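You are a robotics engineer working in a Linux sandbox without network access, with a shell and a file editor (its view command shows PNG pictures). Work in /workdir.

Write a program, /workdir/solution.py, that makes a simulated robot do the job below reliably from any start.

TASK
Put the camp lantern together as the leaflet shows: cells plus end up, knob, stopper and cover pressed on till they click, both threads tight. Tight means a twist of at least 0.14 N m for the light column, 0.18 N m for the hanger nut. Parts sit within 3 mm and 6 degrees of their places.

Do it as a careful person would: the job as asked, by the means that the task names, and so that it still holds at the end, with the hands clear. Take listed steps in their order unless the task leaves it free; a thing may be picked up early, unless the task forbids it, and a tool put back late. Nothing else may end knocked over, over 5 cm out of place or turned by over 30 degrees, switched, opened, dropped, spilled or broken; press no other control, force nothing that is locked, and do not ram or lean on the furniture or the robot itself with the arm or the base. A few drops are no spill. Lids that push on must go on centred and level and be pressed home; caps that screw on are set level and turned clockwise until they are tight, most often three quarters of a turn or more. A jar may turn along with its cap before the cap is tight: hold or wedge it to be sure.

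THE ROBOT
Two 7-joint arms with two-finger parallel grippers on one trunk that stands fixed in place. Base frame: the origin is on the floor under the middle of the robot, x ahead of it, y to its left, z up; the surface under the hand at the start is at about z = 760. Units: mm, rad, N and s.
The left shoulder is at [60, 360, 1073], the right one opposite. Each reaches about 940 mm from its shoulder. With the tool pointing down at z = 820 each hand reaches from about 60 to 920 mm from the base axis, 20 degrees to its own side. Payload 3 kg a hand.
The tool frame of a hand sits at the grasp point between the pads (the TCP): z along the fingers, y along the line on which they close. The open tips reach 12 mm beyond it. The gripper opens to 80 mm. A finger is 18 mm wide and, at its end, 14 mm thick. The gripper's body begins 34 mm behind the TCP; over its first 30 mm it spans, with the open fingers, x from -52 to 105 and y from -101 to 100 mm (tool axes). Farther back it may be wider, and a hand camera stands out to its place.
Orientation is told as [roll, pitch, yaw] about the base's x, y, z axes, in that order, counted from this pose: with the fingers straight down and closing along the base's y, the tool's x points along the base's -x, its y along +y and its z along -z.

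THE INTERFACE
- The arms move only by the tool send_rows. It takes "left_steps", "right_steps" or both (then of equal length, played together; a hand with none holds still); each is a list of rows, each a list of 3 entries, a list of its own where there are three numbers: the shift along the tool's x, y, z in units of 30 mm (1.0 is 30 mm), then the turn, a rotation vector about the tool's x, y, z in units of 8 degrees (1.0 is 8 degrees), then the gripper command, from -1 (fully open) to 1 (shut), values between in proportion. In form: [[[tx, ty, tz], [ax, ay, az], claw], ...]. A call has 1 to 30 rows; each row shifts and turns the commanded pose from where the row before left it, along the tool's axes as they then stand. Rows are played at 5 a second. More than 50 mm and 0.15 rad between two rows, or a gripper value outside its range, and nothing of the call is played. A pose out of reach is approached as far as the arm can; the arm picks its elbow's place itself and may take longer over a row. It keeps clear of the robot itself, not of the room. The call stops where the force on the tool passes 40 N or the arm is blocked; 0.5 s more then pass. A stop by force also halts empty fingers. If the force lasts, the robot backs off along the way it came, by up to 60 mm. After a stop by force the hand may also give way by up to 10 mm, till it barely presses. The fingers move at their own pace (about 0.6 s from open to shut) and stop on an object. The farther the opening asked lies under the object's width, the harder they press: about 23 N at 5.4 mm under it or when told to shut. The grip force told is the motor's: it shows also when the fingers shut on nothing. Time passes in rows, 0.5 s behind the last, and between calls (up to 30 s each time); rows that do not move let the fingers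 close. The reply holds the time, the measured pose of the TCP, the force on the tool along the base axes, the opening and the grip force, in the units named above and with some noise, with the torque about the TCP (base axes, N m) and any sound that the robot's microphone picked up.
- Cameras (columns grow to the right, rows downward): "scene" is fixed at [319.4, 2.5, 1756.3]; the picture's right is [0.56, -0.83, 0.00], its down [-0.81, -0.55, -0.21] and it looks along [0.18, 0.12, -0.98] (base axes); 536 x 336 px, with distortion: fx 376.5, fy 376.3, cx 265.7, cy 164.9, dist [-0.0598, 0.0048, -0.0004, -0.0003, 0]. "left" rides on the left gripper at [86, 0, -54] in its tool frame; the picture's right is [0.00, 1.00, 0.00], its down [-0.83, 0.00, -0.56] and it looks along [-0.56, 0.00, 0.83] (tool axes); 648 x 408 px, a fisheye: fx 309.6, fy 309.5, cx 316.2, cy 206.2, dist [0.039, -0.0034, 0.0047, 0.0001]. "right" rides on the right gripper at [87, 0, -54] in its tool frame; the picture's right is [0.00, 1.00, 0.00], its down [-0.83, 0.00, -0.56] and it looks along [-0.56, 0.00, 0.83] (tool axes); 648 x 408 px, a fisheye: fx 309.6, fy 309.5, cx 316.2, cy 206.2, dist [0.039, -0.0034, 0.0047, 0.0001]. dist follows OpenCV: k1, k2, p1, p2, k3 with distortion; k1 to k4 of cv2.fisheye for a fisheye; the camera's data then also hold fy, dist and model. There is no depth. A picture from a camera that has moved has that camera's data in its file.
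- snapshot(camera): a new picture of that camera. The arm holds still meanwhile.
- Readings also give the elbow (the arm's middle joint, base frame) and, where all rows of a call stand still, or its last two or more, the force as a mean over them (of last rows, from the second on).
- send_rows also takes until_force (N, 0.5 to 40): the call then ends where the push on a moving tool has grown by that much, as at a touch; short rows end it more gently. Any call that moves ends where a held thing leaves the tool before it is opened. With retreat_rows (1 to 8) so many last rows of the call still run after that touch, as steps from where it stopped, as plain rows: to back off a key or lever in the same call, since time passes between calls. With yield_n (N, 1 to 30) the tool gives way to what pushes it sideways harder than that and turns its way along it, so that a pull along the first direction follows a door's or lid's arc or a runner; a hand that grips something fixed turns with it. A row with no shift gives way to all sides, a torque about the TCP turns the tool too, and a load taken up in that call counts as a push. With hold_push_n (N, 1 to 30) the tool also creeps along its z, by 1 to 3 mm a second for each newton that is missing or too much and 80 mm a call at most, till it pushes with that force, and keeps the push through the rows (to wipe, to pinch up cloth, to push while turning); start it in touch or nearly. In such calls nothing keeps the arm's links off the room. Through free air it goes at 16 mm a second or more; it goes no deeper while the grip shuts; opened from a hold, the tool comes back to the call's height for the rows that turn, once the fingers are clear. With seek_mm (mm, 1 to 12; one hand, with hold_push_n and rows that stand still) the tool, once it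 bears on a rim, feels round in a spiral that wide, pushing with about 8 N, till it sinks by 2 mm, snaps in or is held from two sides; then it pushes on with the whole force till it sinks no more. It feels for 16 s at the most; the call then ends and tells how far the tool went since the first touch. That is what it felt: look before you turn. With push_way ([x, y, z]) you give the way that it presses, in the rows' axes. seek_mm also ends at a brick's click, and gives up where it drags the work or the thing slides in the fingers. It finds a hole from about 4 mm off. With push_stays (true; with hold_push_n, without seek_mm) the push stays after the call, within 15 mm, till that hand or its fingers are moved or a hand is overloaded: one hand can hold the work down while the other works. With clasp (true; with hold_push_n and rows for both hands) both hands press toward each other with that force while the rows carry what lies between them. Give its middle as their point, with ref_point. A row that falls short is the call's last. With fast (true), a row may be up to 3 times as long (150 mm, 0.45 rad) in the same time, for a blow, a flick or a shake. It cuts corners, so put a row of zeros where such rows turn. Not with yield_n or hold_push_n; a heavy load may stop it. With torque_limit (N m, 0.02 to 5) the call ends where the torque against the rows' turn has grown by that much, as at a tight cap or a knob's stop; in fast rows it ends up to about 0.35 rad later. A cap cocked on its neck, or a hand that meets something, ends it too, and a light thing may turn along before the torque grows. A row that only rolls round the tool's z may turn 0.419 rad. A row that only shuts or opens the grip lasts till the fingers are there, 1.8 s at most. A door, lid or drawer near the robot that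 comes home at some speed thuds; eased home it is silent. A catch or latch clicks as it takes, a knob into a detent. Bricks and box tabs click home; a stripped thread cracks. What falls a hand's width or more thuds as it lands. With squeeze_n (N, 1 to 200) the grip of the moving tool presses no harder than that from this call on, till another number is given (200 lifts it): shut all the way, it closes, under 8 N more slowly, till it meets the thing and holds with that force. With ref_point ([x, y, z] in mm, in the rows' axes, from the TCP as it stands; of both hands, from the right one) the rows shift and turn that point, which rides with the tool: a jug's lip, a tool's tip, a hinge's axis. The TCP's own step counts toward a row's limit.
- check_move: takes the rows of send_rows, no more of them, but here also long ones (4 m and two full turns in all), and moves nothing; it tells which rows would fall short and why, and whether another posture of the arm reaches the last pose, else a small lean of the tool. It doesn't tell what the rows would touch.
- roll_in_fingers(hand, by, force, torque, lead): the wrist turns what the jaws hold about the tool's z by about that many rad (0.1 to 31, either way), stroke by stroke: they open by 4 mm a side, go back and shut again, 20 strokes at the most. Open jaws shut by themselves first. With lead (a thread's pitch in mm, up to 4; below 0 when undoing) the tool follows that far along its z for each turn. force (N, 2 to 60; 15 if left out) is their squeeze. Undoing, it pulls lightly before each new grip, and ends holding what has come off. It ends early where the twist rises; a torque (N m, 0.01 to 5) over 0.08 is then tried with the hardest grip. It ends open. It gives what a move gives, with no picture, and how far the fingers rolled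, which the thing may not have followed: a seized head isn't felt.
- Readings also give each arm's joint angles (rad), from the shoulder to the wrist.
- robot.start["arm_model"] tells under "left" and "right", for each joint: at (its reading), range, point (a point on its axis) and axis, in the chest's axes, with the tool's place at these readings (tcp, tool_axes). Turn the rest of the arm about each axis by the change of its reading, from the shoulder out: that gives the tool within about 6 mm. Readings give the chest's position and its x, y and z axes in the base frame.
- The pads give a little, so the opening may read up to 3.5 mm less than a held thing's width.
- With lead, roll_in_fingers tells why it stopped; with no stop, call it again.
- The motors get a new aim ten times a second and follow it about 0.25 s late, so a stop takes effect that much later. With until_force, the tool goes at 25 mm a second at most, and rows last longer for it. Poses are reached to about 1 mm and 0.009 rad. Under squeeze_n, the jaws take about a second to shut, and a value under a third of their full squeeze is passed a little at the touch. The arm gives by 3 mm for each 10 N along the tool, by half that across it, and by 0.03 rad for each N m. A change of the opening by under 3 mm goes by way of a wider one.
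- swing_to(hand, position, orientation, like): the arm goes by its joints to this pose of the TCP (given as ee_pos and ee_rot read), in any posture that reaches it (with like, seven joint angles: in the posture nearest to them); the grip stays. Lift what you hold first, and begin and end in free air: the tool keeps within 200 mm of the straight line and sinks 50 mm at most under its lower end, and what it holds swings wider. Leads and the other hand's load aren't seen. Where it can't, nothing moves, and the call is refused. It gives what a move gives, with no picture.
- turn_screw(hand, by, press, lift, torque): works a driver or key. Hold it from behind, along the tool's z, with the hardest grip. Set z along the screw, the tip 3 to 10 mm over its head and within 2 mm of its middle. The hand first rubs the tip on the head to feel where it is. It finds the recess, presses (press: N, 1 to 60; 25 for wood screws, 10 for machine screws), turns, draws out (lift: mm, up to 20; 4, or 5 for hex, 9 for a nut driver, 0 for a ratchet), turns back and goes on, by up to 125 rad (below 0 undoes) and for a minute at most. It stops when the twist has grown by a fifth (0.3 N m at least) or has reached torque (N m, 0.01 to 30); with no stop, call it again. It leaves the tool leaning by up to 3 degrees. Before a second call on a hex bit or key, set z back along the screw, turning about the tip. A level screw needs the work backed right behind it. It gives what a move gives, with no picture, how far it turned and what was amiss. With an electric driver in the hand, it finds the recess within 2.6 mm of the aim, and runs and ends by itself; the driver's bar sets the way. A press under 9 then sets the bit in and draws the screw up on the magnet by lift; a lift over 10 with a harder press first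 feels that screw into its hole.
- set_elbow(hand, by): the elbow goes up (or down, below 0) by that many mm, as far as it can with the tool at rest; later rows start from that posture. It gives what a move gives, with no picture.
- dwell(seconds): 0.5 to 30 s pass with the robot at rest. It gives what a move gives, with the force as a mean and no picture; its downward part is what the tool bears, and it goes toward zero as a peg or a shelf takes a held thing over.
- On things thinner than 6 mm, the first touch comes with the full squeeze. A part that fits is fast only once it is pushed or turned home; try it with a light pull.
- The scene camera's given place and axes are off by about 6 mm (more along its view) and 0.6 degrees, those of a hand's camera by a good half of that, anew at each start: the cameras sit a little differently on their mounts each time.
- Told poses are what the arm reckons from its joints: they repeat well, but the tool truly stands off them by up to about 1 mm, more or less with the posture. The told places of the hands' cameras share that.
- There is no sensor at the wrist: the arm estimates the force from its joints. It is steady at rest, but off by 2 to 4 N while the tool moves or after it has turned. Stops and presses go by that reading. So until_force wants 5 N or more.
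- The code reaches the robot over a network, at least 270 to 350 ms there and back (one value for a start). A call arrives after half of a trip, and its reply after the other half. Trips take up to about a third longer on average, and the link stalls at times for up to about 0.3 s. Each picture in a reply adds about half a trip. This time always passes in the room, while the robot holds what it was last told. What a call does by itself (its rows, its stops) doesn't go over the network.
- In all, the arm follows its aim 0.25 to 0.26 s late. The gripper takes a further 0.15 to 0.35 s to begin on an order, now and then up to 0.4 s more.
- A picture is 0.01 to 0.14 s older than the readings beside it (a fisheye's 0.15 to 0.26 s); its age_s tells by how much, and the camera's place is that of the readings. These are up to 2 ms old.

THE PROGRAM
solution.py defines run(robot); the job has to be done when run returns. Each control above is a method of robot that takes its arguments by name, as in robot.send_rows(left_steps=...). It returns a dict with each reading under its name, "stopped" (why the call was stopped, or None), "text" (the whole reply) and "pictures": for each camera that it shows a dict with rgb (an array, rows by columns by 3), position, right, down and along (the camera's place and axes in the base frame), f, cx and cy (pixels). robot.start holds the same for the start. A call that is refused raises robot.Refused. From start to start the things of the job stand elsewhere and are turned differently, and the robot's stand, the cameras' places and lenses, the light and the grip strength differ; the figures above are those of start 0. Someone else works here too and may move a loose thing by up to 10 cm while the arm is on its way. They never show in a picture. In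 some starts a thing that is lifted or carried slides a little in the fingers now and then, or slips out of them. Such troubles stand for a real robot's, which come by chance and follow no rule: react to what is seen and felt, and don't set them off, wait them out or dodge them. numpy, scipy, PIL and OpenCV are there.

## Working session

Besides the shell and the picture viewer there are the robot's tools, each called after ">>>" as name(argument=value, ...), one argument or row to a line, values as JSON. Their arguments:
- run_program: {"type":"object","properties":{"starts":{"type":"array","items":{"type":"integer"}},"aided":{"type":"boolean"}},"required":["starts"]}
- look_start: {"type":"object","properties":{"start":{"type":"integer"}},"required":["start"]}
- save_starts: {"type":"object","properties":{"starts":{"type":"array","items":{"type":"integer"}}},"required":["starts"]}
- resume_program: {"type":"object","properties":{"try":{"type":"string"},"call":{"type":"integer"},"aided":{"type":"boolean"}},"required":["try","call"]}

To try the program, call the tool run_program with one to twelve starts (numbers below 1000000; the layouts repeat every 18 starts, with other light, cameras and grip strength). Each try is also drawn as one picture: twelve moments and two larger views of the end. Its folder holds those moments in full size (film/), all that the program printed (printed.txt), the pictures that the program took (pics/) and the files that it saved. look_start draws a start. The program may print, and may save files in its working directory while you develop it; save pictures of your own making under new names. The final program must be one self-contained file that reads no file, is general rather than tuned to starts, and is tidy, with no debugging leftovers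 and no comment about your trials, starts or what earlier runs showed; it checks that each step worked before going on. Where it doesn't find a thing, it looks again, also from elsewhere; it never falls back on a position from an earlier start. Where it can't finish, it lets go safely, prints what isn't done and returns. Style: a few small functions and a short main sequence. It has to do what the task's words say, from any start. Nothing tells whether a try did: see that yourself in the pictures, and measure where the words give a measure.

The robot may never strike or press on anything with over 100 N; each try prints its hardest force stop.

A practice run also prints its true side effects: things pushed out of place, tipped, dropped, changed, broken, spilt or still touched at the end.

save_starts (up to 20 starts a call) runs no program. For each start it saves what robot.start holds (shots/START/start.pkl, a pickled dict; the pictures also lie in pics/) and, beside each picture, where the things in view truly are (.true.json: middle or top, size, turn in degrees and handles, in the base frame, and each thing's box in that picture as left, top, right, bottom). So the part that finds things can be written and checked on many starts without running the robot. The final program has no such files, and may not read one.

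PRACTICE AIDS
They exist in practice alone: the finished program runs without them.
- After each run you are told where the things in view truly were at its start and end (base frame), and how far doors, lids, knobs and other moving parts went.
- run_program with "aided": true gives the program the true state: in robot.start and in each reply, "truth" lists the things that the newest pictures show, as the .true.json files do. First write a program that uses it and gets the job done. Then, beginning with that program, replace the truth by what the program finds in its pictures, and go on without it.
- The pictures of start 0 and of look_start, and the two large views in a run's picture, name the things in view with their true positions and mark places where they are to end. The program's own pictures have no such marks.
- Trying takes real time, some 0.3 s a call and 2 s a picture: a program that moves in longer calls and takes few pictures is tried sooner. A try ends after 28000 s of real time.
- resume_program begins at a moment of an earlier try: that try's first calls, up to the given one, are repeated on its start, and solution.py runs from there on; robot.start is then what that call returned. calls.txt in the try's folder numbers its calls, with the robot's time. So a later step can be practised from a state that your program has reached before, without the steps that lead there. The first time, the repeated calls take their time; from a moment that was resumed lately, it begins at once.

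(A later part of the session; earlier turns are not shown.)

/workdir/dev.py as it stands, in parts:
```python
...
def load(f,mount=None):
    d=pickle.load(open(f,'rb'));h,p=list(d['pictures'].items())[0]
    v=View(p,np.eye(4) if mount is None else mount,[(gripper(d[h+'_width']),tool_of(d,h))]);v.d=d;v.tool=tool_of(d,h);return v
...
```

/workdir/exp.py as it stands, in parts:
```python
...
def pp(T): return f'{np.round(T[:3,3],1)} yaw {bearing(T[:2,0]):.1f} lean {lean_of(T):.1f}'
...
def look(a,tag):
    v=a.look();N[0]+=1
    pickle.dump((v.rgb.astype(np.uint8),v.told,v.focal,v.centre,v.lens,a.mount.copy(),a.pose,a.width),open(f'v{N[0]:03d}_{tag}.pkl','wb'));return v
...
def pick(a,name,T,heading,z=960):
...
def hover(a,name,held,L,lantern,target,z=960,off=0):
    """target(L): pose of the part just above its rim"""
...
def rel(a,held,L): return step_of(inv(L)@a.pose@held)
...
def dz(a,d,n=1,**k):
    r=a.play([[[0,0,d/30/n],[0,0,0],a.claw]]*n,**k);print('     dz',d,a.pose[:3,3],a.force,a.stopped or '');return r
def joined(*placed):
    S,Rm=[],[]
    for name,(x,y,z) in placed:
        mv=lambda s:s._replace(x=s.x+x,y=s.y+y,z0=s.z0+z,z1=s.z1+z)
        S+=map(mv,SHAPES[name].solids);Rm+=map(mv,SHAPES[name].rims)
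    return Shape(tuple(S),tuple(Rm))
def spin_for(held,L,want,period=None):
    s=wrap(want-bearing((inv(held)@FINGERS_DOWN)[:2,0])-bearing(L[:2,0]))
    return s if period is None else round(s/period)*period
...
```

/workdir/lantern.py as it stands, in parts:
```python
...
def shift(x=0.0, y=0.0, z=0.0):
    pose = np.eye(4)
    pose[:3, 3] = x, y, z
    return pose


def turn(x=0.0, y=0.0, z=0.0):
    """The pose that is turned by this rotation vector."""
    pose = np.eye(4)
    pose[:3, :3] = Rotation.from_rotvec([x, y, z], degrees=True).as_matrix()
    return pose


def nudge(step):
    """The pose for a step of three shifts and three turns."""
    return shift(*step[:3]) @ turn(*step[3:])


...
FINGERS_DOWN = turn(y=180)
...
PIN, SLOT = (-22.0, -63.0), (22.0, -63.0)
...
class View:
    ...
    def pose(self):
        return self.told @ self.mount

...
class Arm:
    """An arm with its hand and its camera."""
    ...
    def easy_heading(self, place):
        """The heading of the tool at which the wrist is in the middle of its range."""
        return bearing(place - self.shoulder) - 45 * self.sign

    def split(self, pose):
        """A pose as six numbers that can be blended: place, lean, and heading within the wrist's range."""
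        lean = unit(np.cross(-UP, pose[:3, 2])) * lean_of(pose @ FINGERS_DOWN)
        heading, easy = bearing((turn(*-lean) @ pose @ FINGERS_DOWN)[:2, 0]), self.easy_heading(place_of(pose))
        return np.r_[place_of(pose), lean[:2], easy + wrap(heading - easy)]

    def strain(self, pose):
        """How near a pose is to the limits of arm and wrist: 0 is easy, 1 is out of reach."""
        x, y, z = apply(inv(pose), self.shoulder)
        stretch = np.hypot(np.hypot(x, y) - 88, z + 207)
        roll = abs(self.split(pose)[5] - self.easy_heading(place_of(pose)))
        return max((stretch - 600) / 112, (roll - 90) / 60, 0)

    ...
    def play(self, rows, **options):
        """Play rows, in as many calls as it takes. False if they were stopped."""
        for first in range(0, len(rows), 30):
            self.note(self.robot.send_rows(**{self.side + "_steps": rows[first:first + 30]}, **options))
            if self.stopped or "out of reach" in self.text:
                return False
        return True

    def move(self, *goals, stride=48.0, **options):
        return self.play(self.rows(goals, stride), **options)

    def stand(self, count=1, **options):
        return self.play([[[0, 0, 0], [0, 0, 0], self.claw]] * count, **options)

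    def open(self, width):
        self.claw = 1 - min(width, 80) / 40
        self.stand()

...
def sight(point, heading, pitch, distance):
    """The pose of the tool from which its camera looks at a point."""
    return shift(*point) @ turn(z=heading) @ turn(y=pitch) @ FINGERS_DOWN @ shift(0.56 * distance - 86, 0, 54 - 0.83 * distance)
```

```bash
cd /workdir; cat runs/026_start1/printed.txt | grep -v '     off\|at grip\|near time' | cut -c1-200 | head -70
```

```text
[678.1  49.9 766. ] yaw 83.0 lean 0.0
globe at [603.9 208.7 765.5] yaw 0.1 lean 0.1 0.7961833028907587
   shut time: 373.6 [604.1 208.8 836.8] yaw -60.0 lean 0.1 F [-0.3 -0.3 -1. ] w 56.3 []
   hover time: 377.7 [ 677.9   49.9 1042.4] yaw -59.9 lean 0.1 F [-0.2  0.7 -1.6] w 56.3 []
held [-0.46 -0.12 -0.84  0.1   0.09  0.  ] 0.7666426937695044 258
lantern [677.7  48.6 766.2] yaw 83.7 lean 0.1 [-1.4   0.28  0.22 -0.12 -0.08  0.73] 0.814901836071364 873
   above time: 385.5 [676.8  49.3 943.7] yaw -59.3 lean 0.5 F [-1.  -1.  -0.2] w 56.3 []
      rel [  0.49   0.05 106.98  -0.08  -0.21 -82.93]
   sink time: 388.7 [677.5  49.  925.5] yaw -59.3 lean 0.4 F [-0.4  0.9 -0.5] w 56.3 ["stopped in row 9 (left hand): the force on the tool changed by as much as was asked; the commanded pose now lies 
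      rel [  0.16  -0.53  88.78  -0.05  -0.08 -82.93]
   open time: 390.8 [677.5  49.  925.5] yaw -59.3 lean 0.4 F [-0.4  1.  -1.1] w 70.3 []
       [('lantern base', [694.0, 48.0, 785.0], 83.0, 0, [766.0, 804.0]), ('frosted globe', [677.0, 49.0, 891.0], -119.0, 0, [854.0, 928.0])]
rod at [ 691.1 -148.1  766. ] yaw 0.0 lean 0.4 0.6909950253752025
   shut time: 405.9 [ 691.1 -148.1  845.6] yaw 90.0 lean 0.1 F [0.9 1.  0.6] w 8.8 []
   hover time: 411.8 [647.6  84.9 949.9] yaw 128.6 lean 0.8 F [ 0.4 -0.4 -0.6] w 8.8 []
held [ 0.19  0.36  0.22 -0.17 -0.16  0.  ] 0.3822894086557868 74
lantern [677.2  48.8 766.1] yaw 83.5 lean 0.3 [ 0.14  0.53 -0.14 -0.04 -0.16 -0.22] 0.7407445245375182 552
   sink time: 417.6 [647.7  84.4 921.9] yaw 128.1 lean 1.2 F [ 0.  -0.5  2.5] w 8.8 ["stopped in row 7 (right hand): the force on the tool changed by as much as was asked; the commanded pose now lies 
      rel [ 33.13  32.34  75.99   0.    -0.33 -45.4 ]
   open time: 419.5 [647.7  84.3 921.9] yaw 128.1 lean 1.2 F [ 0.1 -0.6  2.3] w 17.8 []
rod at [ 692.  -109.9  765.6] yaw 0.0 lean 0.1 0.7139022587194901
   shut time: 430.6 [ 692.1 -109.3  844.8] yaw 90.1 lean 0.4 F [ 2.4 -0.6 -0.3] w 8.8 []
   hover time: 436.8 [641.2  19.8 946.9] yaw 39.1 lean 0.9 F [ 1.8  0.  -0.2] w 8.8 []
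held [ 0.36  0.24  0.16 -0.05 -0.48  0.  ] 0.8558453361730318 74
lantern [677.   48.7 766.6] yaw 83.1 lean 0.2 [-0.1   0.17  0.55  0.01  0.19 -0.44] 0.7318526949199913 761
   sink time: 442.7 [641.2  20.3 920.9] yaw 38.1 lean 0.4 F [-0.1 -0.5  1.2] w 8.8 ["stopped in row 8 (right hand): the force on the tool changed by as much as was asked; the commanded pose now lies o
      rel [ -32.27   32.8    74.99    0.38   -0.   -135.09]
   open time: 444.6 [641.1  20.3 920.9] yaw 38.1 lean 0.4 F [-0.1 -0.4  1. ] w 17.8 []
rod at [691.6 -72.1 766.1] yaw -0.0 lean 0.1 0.666124704397387
   shut time: 455.7 [691.5 -72.2 845.2] yaw 89.9 lean 0.2 F [-0.5  0.9 -0.7] w 8.8 []
   hover time: 461.5 [704.4  12.  949. ] yaw 128.0 lean 0.2 F [ 0.2  0.1 -1.9] w 8.8 []
held [ 0.27  0.24  0.15  0.04 -1.    0.  ] 0.8332814697075535 74
lantern [677.2  48.9 766.3] yaw 83.3 lean 0.1 [ 0.23 -0.2  -0.29  0.07 -0.03  0.27] 0.7274972968378025 1005
   sink time: 466.6 [706.2  12.8 921.5] yaw 128.5 lean 0.6 F [-0.8  1.7  0.1] w 8.8 ["stopped in row 8 (right hand): the force on the tool changed by as much as was asked; the commanded pose now lies 
      rel [-32.61 -32.82  75.86   0.25   0.16 -44.73]
   open time: 468.5 [706.2  12.5 921.3] yaw 128.0 lean 0.6 F [-1.1  1.3 -0.1] w 17.8 []
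rod at [691.5 -34.1 766.3] yaw -0.0 lean 0.2 0.7187734878173581
   shut time: 479.3 [695.7 -32.3 880.3] yaw 89.9 lean 2.3 F [ 1.2 -1.   0.5] w 0.0 []
   hover time: 485.3 [713.3  80.6 984. ] yaw 38.2 lean 2.6 F [ 0.8 -0.1  0.3] w 0.0 []
held [-0.1   0.08  0.01 -0.11 -0.21  0.01] 0.20008390216174088 108
lantern [677.3  48.9 766.2] yaw 82.9 lean 0.1 [-0.01 -0.08 -0.16 -0.05  0.05 -0.45] 0.7817503200512725 613
   sink time: 491.6 [713.4  80.2 944. ] yaw 37.8 lean 2.1 F [0.1 0.3 0.4] w 0.0 []
      rel [  32.68  -32.17   63.81   -0.01    0.25 -134.99]
   open time: 493.3 [713.5  80.2 944.1] yaw 37.8 lean 2.1 F [0.1 0.2 0.4] w 17.8 []
       [('lantern base', [694.0, 48.0, 785.0], 83.0, 0, [766.0, 804.0]), ('guard rod', [692.0, -33.0, 808.0], -92.0, 0, [766.0, 851.0]), ('guard rod', [706.0, 13.0, 885.0], -52.0, 0, [842.0, 927.0]), 
roof at [542.5  88.3 766.3] yaw -68.6 lean 0.4 0.8039779110285626
   shut time: 504.9 [542.2  88.3 792.2] yaw 20.7 lean 0.0 F [0.6 0.  1.2] w 33.2 []
   hover time: 509.8 [ 677.9  116.  1059.4] yaw 78.5 lean 0.2 F [-0.9 -1.5 -1.9] w 33.2 ['right hand out of reach, approached as far as the arm can: row 13 (row 13: the arm is stretched; short by 10.0
held [-0.68  0.46 -1.01 -0.16 -0.31 -0.04] 0.8596541344055108 266
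lantern [677.8  49.3 766.1] yaw 83.2 lean 0.3 [ 0.46 -0.43 -0.11 -0.13 -0.14  0.26] 0.778317497369231 702
   sink time: 519.9 [677.7  47.4 946.5] yaw 82.4 lean 0.5 F [-0.1  0.8  0.7] w 33.2 []
      rel [ -0.56  -0.45 155.5    0.15  -0.02 -89.97]
   open time: 521.8 [677.6  47.5 945.9] yaw 82.4 lean 0.8 F [-0.4  1.2  1.3] w 45.1 []
       [('lantern base', [694.0, 48.0, 785.0], 83.0, 0, [766.0, 804.0]), ('frosted globe', [677.0, 49.0, 891.0], -119.0, 0, [854.0, 928.0]), ('guard rod', [692.0, -33.0, 808.0], -92.0, 0, [766.0, 851.
```

```bash
cd /workdir
tail -3 runs/026_start1/calls.txt | tr '\n' ';'; cat > solution.py <<'E'
import sys; sys.path.insert(0,'/workdir')
from exp import *
def run(robot):
    a=b=Arm(robot,'right');b.mount[:]=nudge([0.02,-1.7,-0.41,-0.4,0.14,-0.04])
    placed=[('base',(0,0,0)),('knob',(*PIN,22)),('stopper',(*SLOT,14.7)),('cover',(0,0,30)),('column',(0,0,94.3)),('globe',(0,0,88)),('roof',(0,0,154))]
    L=shift(677.8,49.3,766.1)@turn(z=83.2)
    def tq(): return [l.split(':')[1] for l in a.text.split('\n') if 'right_ft_torque' in l or 'right_finger_force' in l]
    def roll(d,per=23.9): 
        n=int(abs(d)/per)+1;a.play([[[0,0,0],[0,0,d/n/8],a.claw]]*n)
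    def say(tag): print(tag,pp(a.pose@FINGERS_DOWN),a.force,tq(),[(t['centre'],t['yaw'],t['foot_top_z']) for t in robot.snapshot(camera='right')['truth'] if t['name'] in('lantern base','hanger nut')])
    held=pick(b,'nut',shift(452,65,766),lambda T:90,z=1010)
    spin=spin_for(held,L,195)
    held,L=hover(b,'nut',held,L,joined(*placed),lambda L:L@shift(0,0,189)@turn(z=spin),z=1010)
    a.stand(2,squeeze_n=4);say('weak')
    for k in range(12):
        dz(a,1);print('      rel',rel(a,held,L))
        if rel(a,held,L)[2]<181 or a.force[2]>2.5: break
    say('in');look(a,'nutin')
    for k in range(5):
        a.claw=1;a.stand(4,squeeze_n=5);roll(250);say('rolled');a.open(38);roll(-250);look(a,'stroke')
    for N in (5,8,11,14,18,22,30):
        a.open(38);a.claw=1;a.stand(4,squeeze_n=N);roll(30,6);say(f'N {N}')
    a.stand(3,squeeze_n=200)
    for k in range(4): dz(a,-2.5)
    say('lifted')
    for k in range(4): dz(a,2.5)
    a.open(40);a.move(shift(z=70)@a.pose,stride=25);look(a,'nutafter')
E
```

```text
367 523.5 s snapshot;368 523.9 s snapshot;369 525.1 s send_rows;
```

>>> resume_program(
  try="026_start1",
  call=369,
  aided=true,
)

```text
start 1: the program ran to its end; ended at 679 s after 95 calls; force stops 0; side effects: none; picture: runs/027_start1/film.png
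truly, at the start (base frame, mm): lantern base middle [691.0, 59.0, 785.0], turned 117.0 degrees; purple cell middle [692.0, 347.0, 799.0], turned -90.0 degrees; purple cell middle [692.0, 309.0, 799.0], turned -90.0 degrees; purple cell middle [692.0, 271.0, 799.0], turned -90.0 degrees; purple cell middle [760.0, 161.0, 793.0], turned -78.0 degrees; frosted globe middle [603.0, 209.0, 803.0], turned -120.0 degrees; guard rod middle [692.0, -33.0, 808.0], turned -90.0 degrees; guard rod middle [692.0, -71.0, 808.0], turned -90.0 degrees; guard rod middle [692.0, -109.0, 808.0], turned -90.0 degrees; guard rod middle [692.0, -147.0, 808.0], turned -90.0 degrees; lantern roof middle [543.0, 89.0, 778.0], turned -69.0 degrees; dimmer knob middle [538.0, -201.0, 774.0], turned -105.0 degrees; port stopper middle [458.0, -37.0, 776.0], turned 62.0 degrees; battery cover middle [578.0, 377.0, 802.0], turned 42.0 degrees; light column middle [405.0, 119.0, 807.0], turned 42.0 degrees; hanger nut middle [452.0, 65.0, 783.0], turned 12.0 degrees
truly, at the end (base frame, mm): lantern base middle [690.0, 46.0, 785.0], turned 77.0 degrees; frosted globe middle [674.0, 50.0, 891.0], turned -127.0 degrees; guard rod middle [692.0, -33.0, 808.0], turned -92.0 degrees; guard rod middle [699.0, 10.0, 885.0], turned -59.0 degrees; guard rod middle [635.0, 26.0, 885.0], turned -149.0 degrees; guard rod middle [651.0, 90.0, 885.0], turned -59.0 degrees; lantern roof middle [675.0, 50.0, 933.0], turned -15.0 degrees; dimmer knob middle [731.0, 14.0, 797.0], turned -58.0 degrees; port stopper middle [741.0, 57.0, 792.0], turned 77.0 degrees; battery cover middle [675.0, 50.0, 832.0], turned -14.0 degrees; light column middle [675.0, 50.0, 908.0], turned 111.0 degrees; hanger nut middle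 [675.0, 50.0, 962.0], turned 53.0 degrees; beige kit board middle [582.0, 100.0, 771.0], turned -90.0 degrees; tip-end screw middle [789.0, 51.0, 767.0], turned -92.0 degrees; cross bit middle [790.0, 76.0, 766.0], turned -92.0 degrees; pry bar cover plate middle [791.0, 112.0, 768.0], turned -92.0 degrees
.0], -19.0, [947.0, 981.0])]
rolled [677.9  48.8 961.1] yaw -54.7 lean 0.7 [2.  1.  0.9] [' [-0.61, -0.26, 0.24]', ' 5.5'] [([694.0, 48.0, 785.0], 83.0, [766.0, 804.0]), ([678.0, 49.0, 963.0], 91.0, [946.0, 980.0])]
rolled [677.8  48.9 960.7] yaw -54.7 lean 0.6 [0.5 1.7 2.3] [' [-0.83, -0.49, 0.27]', ' 2.4'] [([694.0, 48.0, 785.0], 83.0, [766.0, 804.0]), ([678.0, 49.0, 962.0], -156.0, [945.0, 979.0])]
rolled [677.9  49.1 962.1] yaw -54.8 lean 0.5 [ 1.4 -0.8  1.8] [' [-0.63, -0.43, 0.22]', ' 5.4'] [([694.0, 47.0, 785.0], 83.0, [766.0, 804.0]), ([678.0, 49.0, 962.0], 106.0, [945.0, 979.0])]
N 5 [677.1  49.  961.4] yaw 165.3 lean 0.7 [ 1.   0.5 -1.2] [' [0.19, 0.06, -0.11]', ' 4.6'] [([694.0, 47.0, 785.0], 83.0, [766.0, 804.0]), ([678.0, 49.0, 962.0], 106.0, [945.0, 979.0])]
N 8 [677.3  49.5 961.3] yaw 135.4 lean 0.6 [ 0.5 -0.1 -0.9] [' [0.14, 0.06, 0.13]', ' 10.0'] [([694.0, 47.0, 785.0], 83.0, [766.0, 804.0]), ([678.0, 49.0, 962.0], 106.0, [945.0, 979.0])]
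N 11 [677.6  49.2 961.4] yaw 105.4 lean 0.6 [ 0.5  0.2 -0.4] [' [-0.08, -0.02, 0.11]', ' 9.7'] [([694.0, 47.0, 785.0], 83.0, [766.0, 804.0]), ([678.0, 49.0, 962.0], 106.0, [945.0, 979.0])]
N 14 [677.8  49.  961.1] yaw 75.6 lean 0.6 [1.4 0.8 0.3] [' [-0.25, -0.04, 0.16]', ' 14.2'] [([694.0, 47.0, 785.0], 82.0, [766.0, 804.0]), ([678.0, 49.0, 962.0], 96.0, [945.0, 979.0])]
N 18 [677.6  48.9 961.1] yaw 45.2 lean 0.7 [ 2.3 -1.1  0.4] [' [-0.16, -0.16, 0.19]', ' 16.1'] [([694.0, 47.0, 785.0], 82.0, [766.0, 804.0]), ([678.0, 49.0, 962.0], 87.0, [945.0, 979.0])]
N 22 [677.7  49.1 961.8] yaw 15.8 lean 0.5 [ 1.  -2.  -0.6] [' [-0.25, -0.39, 0.36]', ' 22.5'] [([692.0, 46.0, 785.0], 80.0, [766.0, 804.0]), ([676.0, 49.0, 962.0], 66.0, [945.0, 979.0])]
N 30 [677.1  48.9 961.7] yaw -14.3 lean 0.7 [0.7 0.4 0.4] [' [-0.65, -0.25, 0.43]', ' 27.1'] [([690.0, 46.0, 785.0], 77.0, [766.0, 804.0]), ([674.0, 50.0, 962.0], 53.0, [945.0, 979.0])]
     dz -2.5 [677.1  49.  961.7] [ 0.9  0.5 -3.6] 
     dz -2.5 [677.4  48.9 963.1] [ 0.7  0.3 -8.4] 
     dz -2.5 [677.2  48.8 965.9] [ 1.3 -0.1 -9.2] 
     dz -2.5 [677.8  49.2 971.4] [ 0.3  0.8 -9.4] 
lifted [677.8  49.2 971.4] yaw -14.6 lean 0.7 [ 0.3  0.8 -9.4] [' [-0.5, -0.41, 0.18]', ' 44.6'] [([691.0, 47.0, 794.0], 76.0, [775.0, 813.0]), ([675.0, 50.0, 971.0], 53.0, [954.0, 988.0])]
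     dz 2.5 [677.7  49.1 968.8] [ 0.8  0.8 -6.8] 
     dz 2.5 [677.   49.1 966.3] [ 1.5  1.1 -6.5] 
     dz 2.5 [677.5  48.8 963.2] [ 0.7  0.7 -6.2] 
     dz 2.5 [677.5  49.2 961.7] [ 0.7  0.7 -5.3]
```

```bash
cd /workdir; cat runs/027_start1/printed.txt | cut -c1-220 | head -42
```

```text
nut at [452.   64.5 766.8] yaw -0.0 lean 0.4 0.7317361055085292
   at grip time: 532.8 [452.6  64.6 780.9] yaw 89.9 lean 0.3 F [-0.4 -0.5  1.3] w 42.0 []
   shut time: 534.7 [452.4  64.6 780.9] yaw 89.9 lean 0.3 F [ 0.3 -0.5  1.3] w 26.6 []
   hover time: 540.7 [678.6  50.  983.5] yaw -165.5 lean 0.7 F [ 0.1 -0.1 -0.1] w 26.6 []
held [ 0.25 -0.02 -0.61  0.02 -0.97  0.  ] 0.6138961397421857 48
lantern [677.   49.4 766.4] yaw 83.7 lean 0.2 [-0.02  0.81  0.32  0.17 -0.17  0.53] 0.7577914200074553 873
   near time: 542.4 [677.1  48.2 972.2] yaw -164.1 lean 0.7 F [0.2 0.5 0.8] w 26.6 []
     off [-0.25  0.28  3.28  0.02 -0.02  0.38]
     off [-0.27  0.21  1.78  0.14 -0.08  0.38]
     off [ 0.42 -0.2   0.48  0.14 -0.02 -0.14]
weak [677.6  48.9 969.4] yaw -164.6 lean 0.6 [ 0.3  0.4 -0.4] [' [0.01, -0.11, 0.02]', ' 6.9'] [([694.0, 48.0, 785.0], 83.0, [766.0, 804.0]), ([678.0, 49.0, 971.0], 118.0, [954.0, 988.0])]
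     dz 1 [677.9  48.7 968.3] [0.1 0.4 0.2] 
      rel [  0.22  -0.56 188.38   0.14   0.    21.73]
     dz 1 [677.6  49.  967.2] [ 0.3  0.7 -0.1] 
      rel [  0.48  -0.23 187.28   0.14   0.    21.73]
     dz 1 [677.6  48.9 967.3] [ 0.1  0.7 -0.8] 
      rel [  0.39  -0.25 187.38   0.14   0.    21.73]
     dz 1 [677.7  49.  965.9] [0.2 0.  0. ] 
      rel [  0.49  -0.34 185.98   0.14   0.    21.73]
     dz 1 [677.8  48.8 964.7] [ 0.1 -0.1  0. ] 
      rel [  0.3   -0.46 184.78   0.14   0.    21.73]
     dz 1 [677.5  48.8 963.7] [ 0.   0.5 -0.5] 
      rel [  0.26  -0.17 183.78   0.14   0.    21.73]
     dz 1 [677.5  48.8 963.7] [0.1 0.  1.6] 
      rel [  0.26  -0.17 183.78   0.14   0.    21.73]
     dz 1 [677.6  48.9 963.7] [ 0.1 -0.2  3.9] 
      rel [  0.37  -0.29 183.78   0.01   0.04  21.73]
in [677.6  48.9 963.7] yaw -164.6 lean 0.7 [ 0.1 -0.2  3.9] [' [-0.03, -0.04, 0.01]', ' 6.8'] [([694.0, 48.0, 785.0], 83.0, [766.0, 804.0]), ([678.0, 49.0, 966.0], 118.0, [949.0, 982.0])]
rolled [677.7  49.1 962.3] yaw -54.8 lean 0.7 [0.7 1.2 3.5] [' [-0.66, -0.2, 0.26]', ' 7.0'] [([694.0, 48.0, 785.0], 83.0, [766.0, 804.0]), ([678.0, 49.0, 965.0], -132.0, [948.0, 982.0])]
rolled [677.8  49.1 961.1] yaw -54.7 lean 0.4 [ 0.6 -0.3  2.1] [' [-0.71, -0.46, 0.14]', ' 4.4'] [([694.0, 48.0, 785.0], 83.0, [766.0, 804.0]), ([678.0, 49.0, 964.0], -19.0, [947.0, 981.0])]
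rolled [677.9  48.8 961.1] yaw -54.7 lean 0.7 [2.  1.  0.9] [' [-0.61, -0.26, 0.24]', ' 5.5'] [([694.0, 48.0, 785.0], 83.0, [766.0, 804.0]), ([678.0, 49.0, 963.0], 91.0, [946.0, 980.0])]
rolled [677.8  48.9 960.7] yaw -54.7 lean 0.6 [0.5 1.7 2.3] [' [-0.83, -0.49, 0.27]', ' 2.4'] [([694.0, 48.0, 785.0], 83.0, [766.0, 804.0]), ([678.0, 49.0, 962.0], -156.0, [945.0, 979.0])]
rolled [677.9  49.1 962.1] yaw -54.8 lean 0.5 [ 1.4 -0.8  1.8] [' [-0.63, -0.43, 0.22]', ' 5.4'] [([694.0, 47.0, 785.0], 83.0, [766.0, 804.0]), ([678.0, 49.0, 962.0], 106.0, [945.0, 979.0])]
N 5 [677.1  49.  961.4] yaw 165.3 lean 0.7 [ 1.   0.5 -1.2] [' [0.19, 0.06, -0.11]', ' 4.6'] [([694.0, 47.0, 785.0], 83.0, [766.0, 804.0]), ([678.0, 49.0, 962.0], 106.0, [945.0, 979.0])]
N 8 [677.3  49.5 961.3] yaw 135.4 lean 0.6 [ 0.5 -0.1 -0.9] [' [0.14, 0.06, 0.13]', ' 10.0'] [([694.0, 47.0, 785.0], 83.0, [766.0, 804.0]), ([678.0, 49.0, 962.0], 106.0, [945.0, 979.0])]
N 11 [677.6  49.2 961.4] yaw 105.4 lean 0.6 [ 0.5  0.2 -0.4] [' [-0.08, -0.02, 0.11]', ' 9.7'] [([694.0, 47.0, 785.0], 83.0, [766.0, 804.0]), ([678.0, 49.0, 962.0], 106.0, [945.0, 979.0])]
N 14 [677.8  49.  961.1] yaw 75.6 lean 0.6 [1.4 0.8 0.3] [' [-0.25, -0.04, 0.16]', ' 14.2'] [([694.0, 47.0, 785.0], 82.0, [766.0, 804.0]), ([678.0, 49.0, 962.0], 96.0, [945.0, 979.0])]
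N 18 [677.6  48.9 961.1] yaw 45.2 lean 0.7 [ 2.3 -1.1  0.4] [' [-0.16, -0.16, 0.19]', ' 16.1'] [([694.0, 47.0, 785.0], 82.0, [766.0, 804.0]), ([678.0, 49.0, 962.0], 87.0, [945.0, 979.0])]
N 22 [677.7  49.1 961.8] yaw 15.8 lean 0.5 [ 1.  -2.  -0.6] [' [-0.25, -0.39, 0.36]', ' 22.5'] [([692.0, 46.0, 785.0], 80.0, [766.0, 804.0]), ([676.0, 49.0, 962.0], 66.0, [945.0, 979.0])]
N 30 [677.1  48.9 961.7] yaw -14.3 lean 0.7 [0.7 0.4 0.4] [' [-0.65, -0.25, 0.43]', ' 27.1'] [([690.0, 46.0, 785.0], 77.0, [766.0, 804.0]), ([674.0, 50.0, 962.0], 53.0, [945.0, 979.0])]
     dz -2.5 [677.1  49.  961.7] [ 0.9  0.5 -3.6] 
     dz -2.5 [677.4  48.9 963.1] [ 0.7  0.3 -8.4] 
```

```bash
cd /workdir
ls shots/0 pics | head -20; python3 - <<'E'
import json,glob,collections
for s in range(18):
    seen={}
    for f in glob.glob(f'shots/{s}/**/*.true.json',recursive=True):
        d=json.load(open(f))
        for t in (d if isinstance(d,list) else d.get('things',d)):
            seen.setdefault((t['name'],tuple(t['centre'])),t)
    print(s,[(n,[int(x) for x in c],[int(x) for x in t['size']],int(t['yaw']),t.get('tilt'),t['foot_top_z']) for (n,c),t in seen.items() if 'leaflet' in n or 'board' in n or 'bowl' in n or 'rack' in n])
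E
```

```text
pics:

shots/0:
pics
start.pkl
0 []
1 []
2 []
3 []
4 []
5 []
6 []
7 []
8 []
9 []
10 []
11 []
12 []
13 []
14 []
15 []
16 []
17 []
```

```bash
cd /workdir; ls shots/0/pics; python3 - <<'E'
import json,glob,collections
d=json.load(open(glob.glob('shots/0/pics/*scene*true*')[0])) if glob.glob('shots/0/pics/*scene*true*') else None
print(str(d)[:1500])
E
grep -n "leaflet\|board" survey.txt | head
```

```text
000_left.json
000_left.png
000_left.true.json
000_right.json
000_right.png
000_right.true.json
000_scene.json
000_scene.png
000_scene.true.json
{'time_s': 0.0, 'things': [{'name': 'lantern base', 'centre': [544.0, 52.0, 785.0], 'size': [92.0, 124.0, 38.0], 'yaw': 82.0, 'tilt': 0, 'foot_top_z': [766.0, 804.0], 'box': [267, 134, 322, 190]}, {'name': 'purple cell', 'centre': [591.0, 382.0, 799.0], 'size': [18.0, 18.0, 66.0], 'yaw': 165.0, 'tilt': 0, 'foot_top_z': [766.0, 831.0]}, {'name': 'purple cell', 'centre': [552.0, 357.0, 799.0], 'size': [18.0, 18.0, 66.0], 'yaw': 157.0, 'tilt': 0, 'foot_top_z': [766.0, 831.0]}, {'name': 'purple cell', 'centre': [592.0, 271.0, 799.0], 'size': [18.0, 18.0, 66.0], 'yaw': -90.0, 'tilt': 0, 'foot_top_z': [766.0, 831.0], 'box': [234, 93, 242, 106]}, {'name': 'purple cell', 'centre': [608.0, 153.0, 799.0], 'size': [18.0, 18.0, 66.0], 'yaw': 41.0, 'tilt': 0, 'foot_top_z': [766.0, 831.0], 'box': [274, 113, 281, 126]}, {'name': 'frosted globe', 'centre': [329.0, -90.0, 803.0], 'size': [57.0, 57.0, 74.0], 'yaw': -124.0, 'tilt': 0, 'foot_top_z': [766.0, 840.0], 'box': [284, 249, 309, 273]}, {'name': 'guard rod', 'centre': [592.0, -33.0, 808.0], 'size': [10.0, 10.0, 85.0], 'yaw': -90.0, 'tilt': 0, 'foot_top_z': [766.0, 851.0], 'box': [330, 157, 339, 167]}, {'name': 'guard rod', 'centre': [592.0, -71.0, 808.0], 'size': [10.0, 10.0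, 85.0], 'yaw': -90.0, 'tilt': 0, 'foot_top_z': [766.0, 851.0], 'box': [342, 165, 352, 174]}, {'name': 'guard rod', 'centre': [592.0, -109.0, 808.0], 'size': [10.0, 10.0, 85.0], 'yaw': -90.0, 'tilt': 0, 'foot_top_z': [766.0, 851.0], 'box': [354, 174, 365, 182]}, {'nam
```

```bash
cd /workdir; python3 - <<'E'
import json,glob,collections
for s in range(18):
    seen={}
    for f in glob.glob(f'shots/{s}/pics/*.true.json'):
        for t in json.load(open(f))['things']: seen.setdefault((t['name'],tuple(t['centre'])),t)
    print(s,[(n[:14],[int(x) for x in c],[int(x) for x in t['size']],int(t['yaw']),t.get('tilt'),[int(x) for x in t['foot_top_z']]) for (n,c),t in seen.items() if 'leaflet' in n or 'board' in n or 'bowl' in n or 'rack' in n or (t['foot_top_z'][1]>790 and t['name'] not in ('lantern base','purple cell','frosted globe','guard rod','lantern roof','dimmer knob','port stopper','battery cover','light column','hanger nut'))])
E
sed -n '/--- 7/,$p' survey.txt | grep -v "^\[" | sed 's/\.0//g; s/  */ /g' | awk '/---/{print; next} {printf "%s %s%s%s t%s|", $2,$3,$4,($2=="base"||$2=="cover"||$2=="roof"||$2=="stopper"? " y"$9:""),$10} /---/{print ""}' | sed 's/ t0|/|/g; s/,|/|/g'
```

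```text
0 []
1 []
2 []
3 []
4 []
5 []
6 []
7 []
8 []
9 []
10 []
11 []
12 []
13 []
14 []
15 []
16 []
17 []
--- 7
cover [471,467, y114|knob [398,85|globe [489,50|rod [642,-97|rod [642,-59|rod [642,-21|rod [642,17|nut [477,176|base [601,124, y-172|roof [495,-80, y134|column [555,259|stopper [347,184, y160 t90|cell [623,223|cell [642,321|cell [642,359|cell [642,397|--- 8
cover [430,288, y127|knob [335,-81|globe [522,152|rod [592,-197|rod [592,-159|rod [592,-121|rod [592,-83|nut [409,-257|base [574,15, y6|roof [476,-124, y-104|column [476,61|stopper [448,-28, y110|cell [546,313|cell [592,221|cell [592,259|cell [597,151|--- 9
cover [482,260, y152|knob [571,-124|globe [591,166|rod [692,-247|rod [692,-209|rod [692,-171|rod [692,-133|nut [571,-304|base [697,-29, y-37|roof [462,-237, y-116|column [492,-94|stopper [432,-134, y-141|cell [692,133|cell [692,171|cell [692,209|cell [692,247|--- 10
cover [587,247, y-41|knob [529,8|globe [457,-131, t8|rod [743,-251|rod [744,-213|rod [745,-175|rod [745,-137|nut [551,-176|base [691,-4, y-91|roof [646,-285, y140|column [633,-163|stopper [537,-72, y-179|cell [693,74|cell [746,283|cell [750,166|cell [751,204|--- 11
cover [539,332, y-125|knob [614,-30|globe [519,-55|rod [742,-197|rod [742,-159|rod [742,-121|rod [742,-83|nut [548,-213|base [737,59, y-66|roof [665,-233, y173|column [635,335|stopper [540,70, y-134|cell [742,183|cell [742,221|cell [742,259|cell [742,297|--- 12
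cover [560,211, y163|knob [546,-218|globe [538,-95|rod [792,-297|rod [792,-259|rod [792,-221|rod [792,-183|nut [698,-362|base [824,-59, y-5|roof [684,-218, y-143|column [506,36|stopper [505,-34, y-147|cell [759,223|cell [792,83|cell [792,121|cell [792,159|--- 13
cover [419,306, y37|knob [400,104|globe [463,-24|rod [642,-197|rod [642,-159|rod [642,-121|rod [642,-83|nut [391,-216|base [641,32, y-99|roof [502,-163, y100|column [487,208|stopper [392,51, y180|cell [625,337|cell [641,130|cell [642,221|cell [642,259|--- 14
cover [507,325, y-35|knob [514,-264|globe [434,-257|rod [642,-207|rod [643,-169|rod [645,-131|rod [646,-93|nut [454,-125|base [632,-7, y79|roof [538,-182, y-92|column [447,26|stopper [515,98, y113|cell [645,115|cell [655,211|cell [656,249|cell [657,287|--- 15
cover [418,321, y137|knob [441,-177|globe [497,-88|rod [642,-197|rod [642,-159|rod [642,-121|rod [642,-83|nut [355,-164|base [633,17, y76|roof [508,-273, y-126 t5|column [415,93|stopper [400,-15, y59|cell [615,326|cell [642,221|cell [642,259|cell [724,102, t76|--- 16
cover [562,325, y-36 t5|knob [596,138|globe [545,-107|rod [692,-247|rod [692,-209|rod [692,-171|rod [692,-133|nut [582,-304|base [636,0, y-90|roof [587,-225, y-90|column [407,58|stopper [414,-210, y20|cell [639,90|cell [692,171|cell [692,209|cell [692,247|--- 17
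cover [494,352, y142|knob [445,-138|globe [451,-29|rod [692,-197|rod [692,-159|rod [692,-121|rod [692,-83|nut [512,-257|base [664,61, y-67|roof [587,-175, y-90|column [514,43|stopper [441,44, y132|cell [667,330|cell [692,183|cell [692,221|cell [692,259|
```

```bash
cd /workdir; cat > solution.py <<'E'
import sys; sys.path.insert(0,'/workdir')
from exp import *
def run(robot):
    arms=[Arm(robot,s) for s in('left','right')];things={};shots=[]
    def shot(a,tag):
        r=robot.snapshot(camera=a.side)
        for t in r['truth']: things[(t['name'],tuple(t['centre']))]=t
        shots.append((tag,a.side,r['pictures'][a.side],a.pose,a.width))
    def park(a): a.move(shift(350,450*a.sign,1050)@FINGERS_DOWN)
    park(arms[1])
    for a,ys,name in zip(arms,((330,90),(-270,-30)),('battery cover','lantern roof')):
        for x,y in ((690,ys[0]),(690,ys[1]),(460,ys[1]),(460,ys[0])):
            a.move(sight((x,y,766),0,12,340));shot(a,'survey')
        t=[t for t in things.values() if t['name']==name][0]
        c=np.r_[t['centre'][:2],t['foot_top_z'][1]-13];e=a.easy_heading(c)
        for h,p in ((100,0),(35,25),(-30,-5),(-100,15)):
            d=190 if a.sign>0 else 230
            while a.strain(sight(c,e+h*a.sign,p,d))>.9: p-=5
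            g=sight(c,e+h*a.sign,p,d);g[2,3]=max(g[2,3],895)
            a.move(g);shot(a,'cal')
        a.move(shift(z=100)@a.pose);park(a)
    a.claw=1;a.stand(3);print(a.text)
    pickle.dump((shots,list(things.values())),open('shots.pkl','wb'))
E
```

```text
(no output)
```

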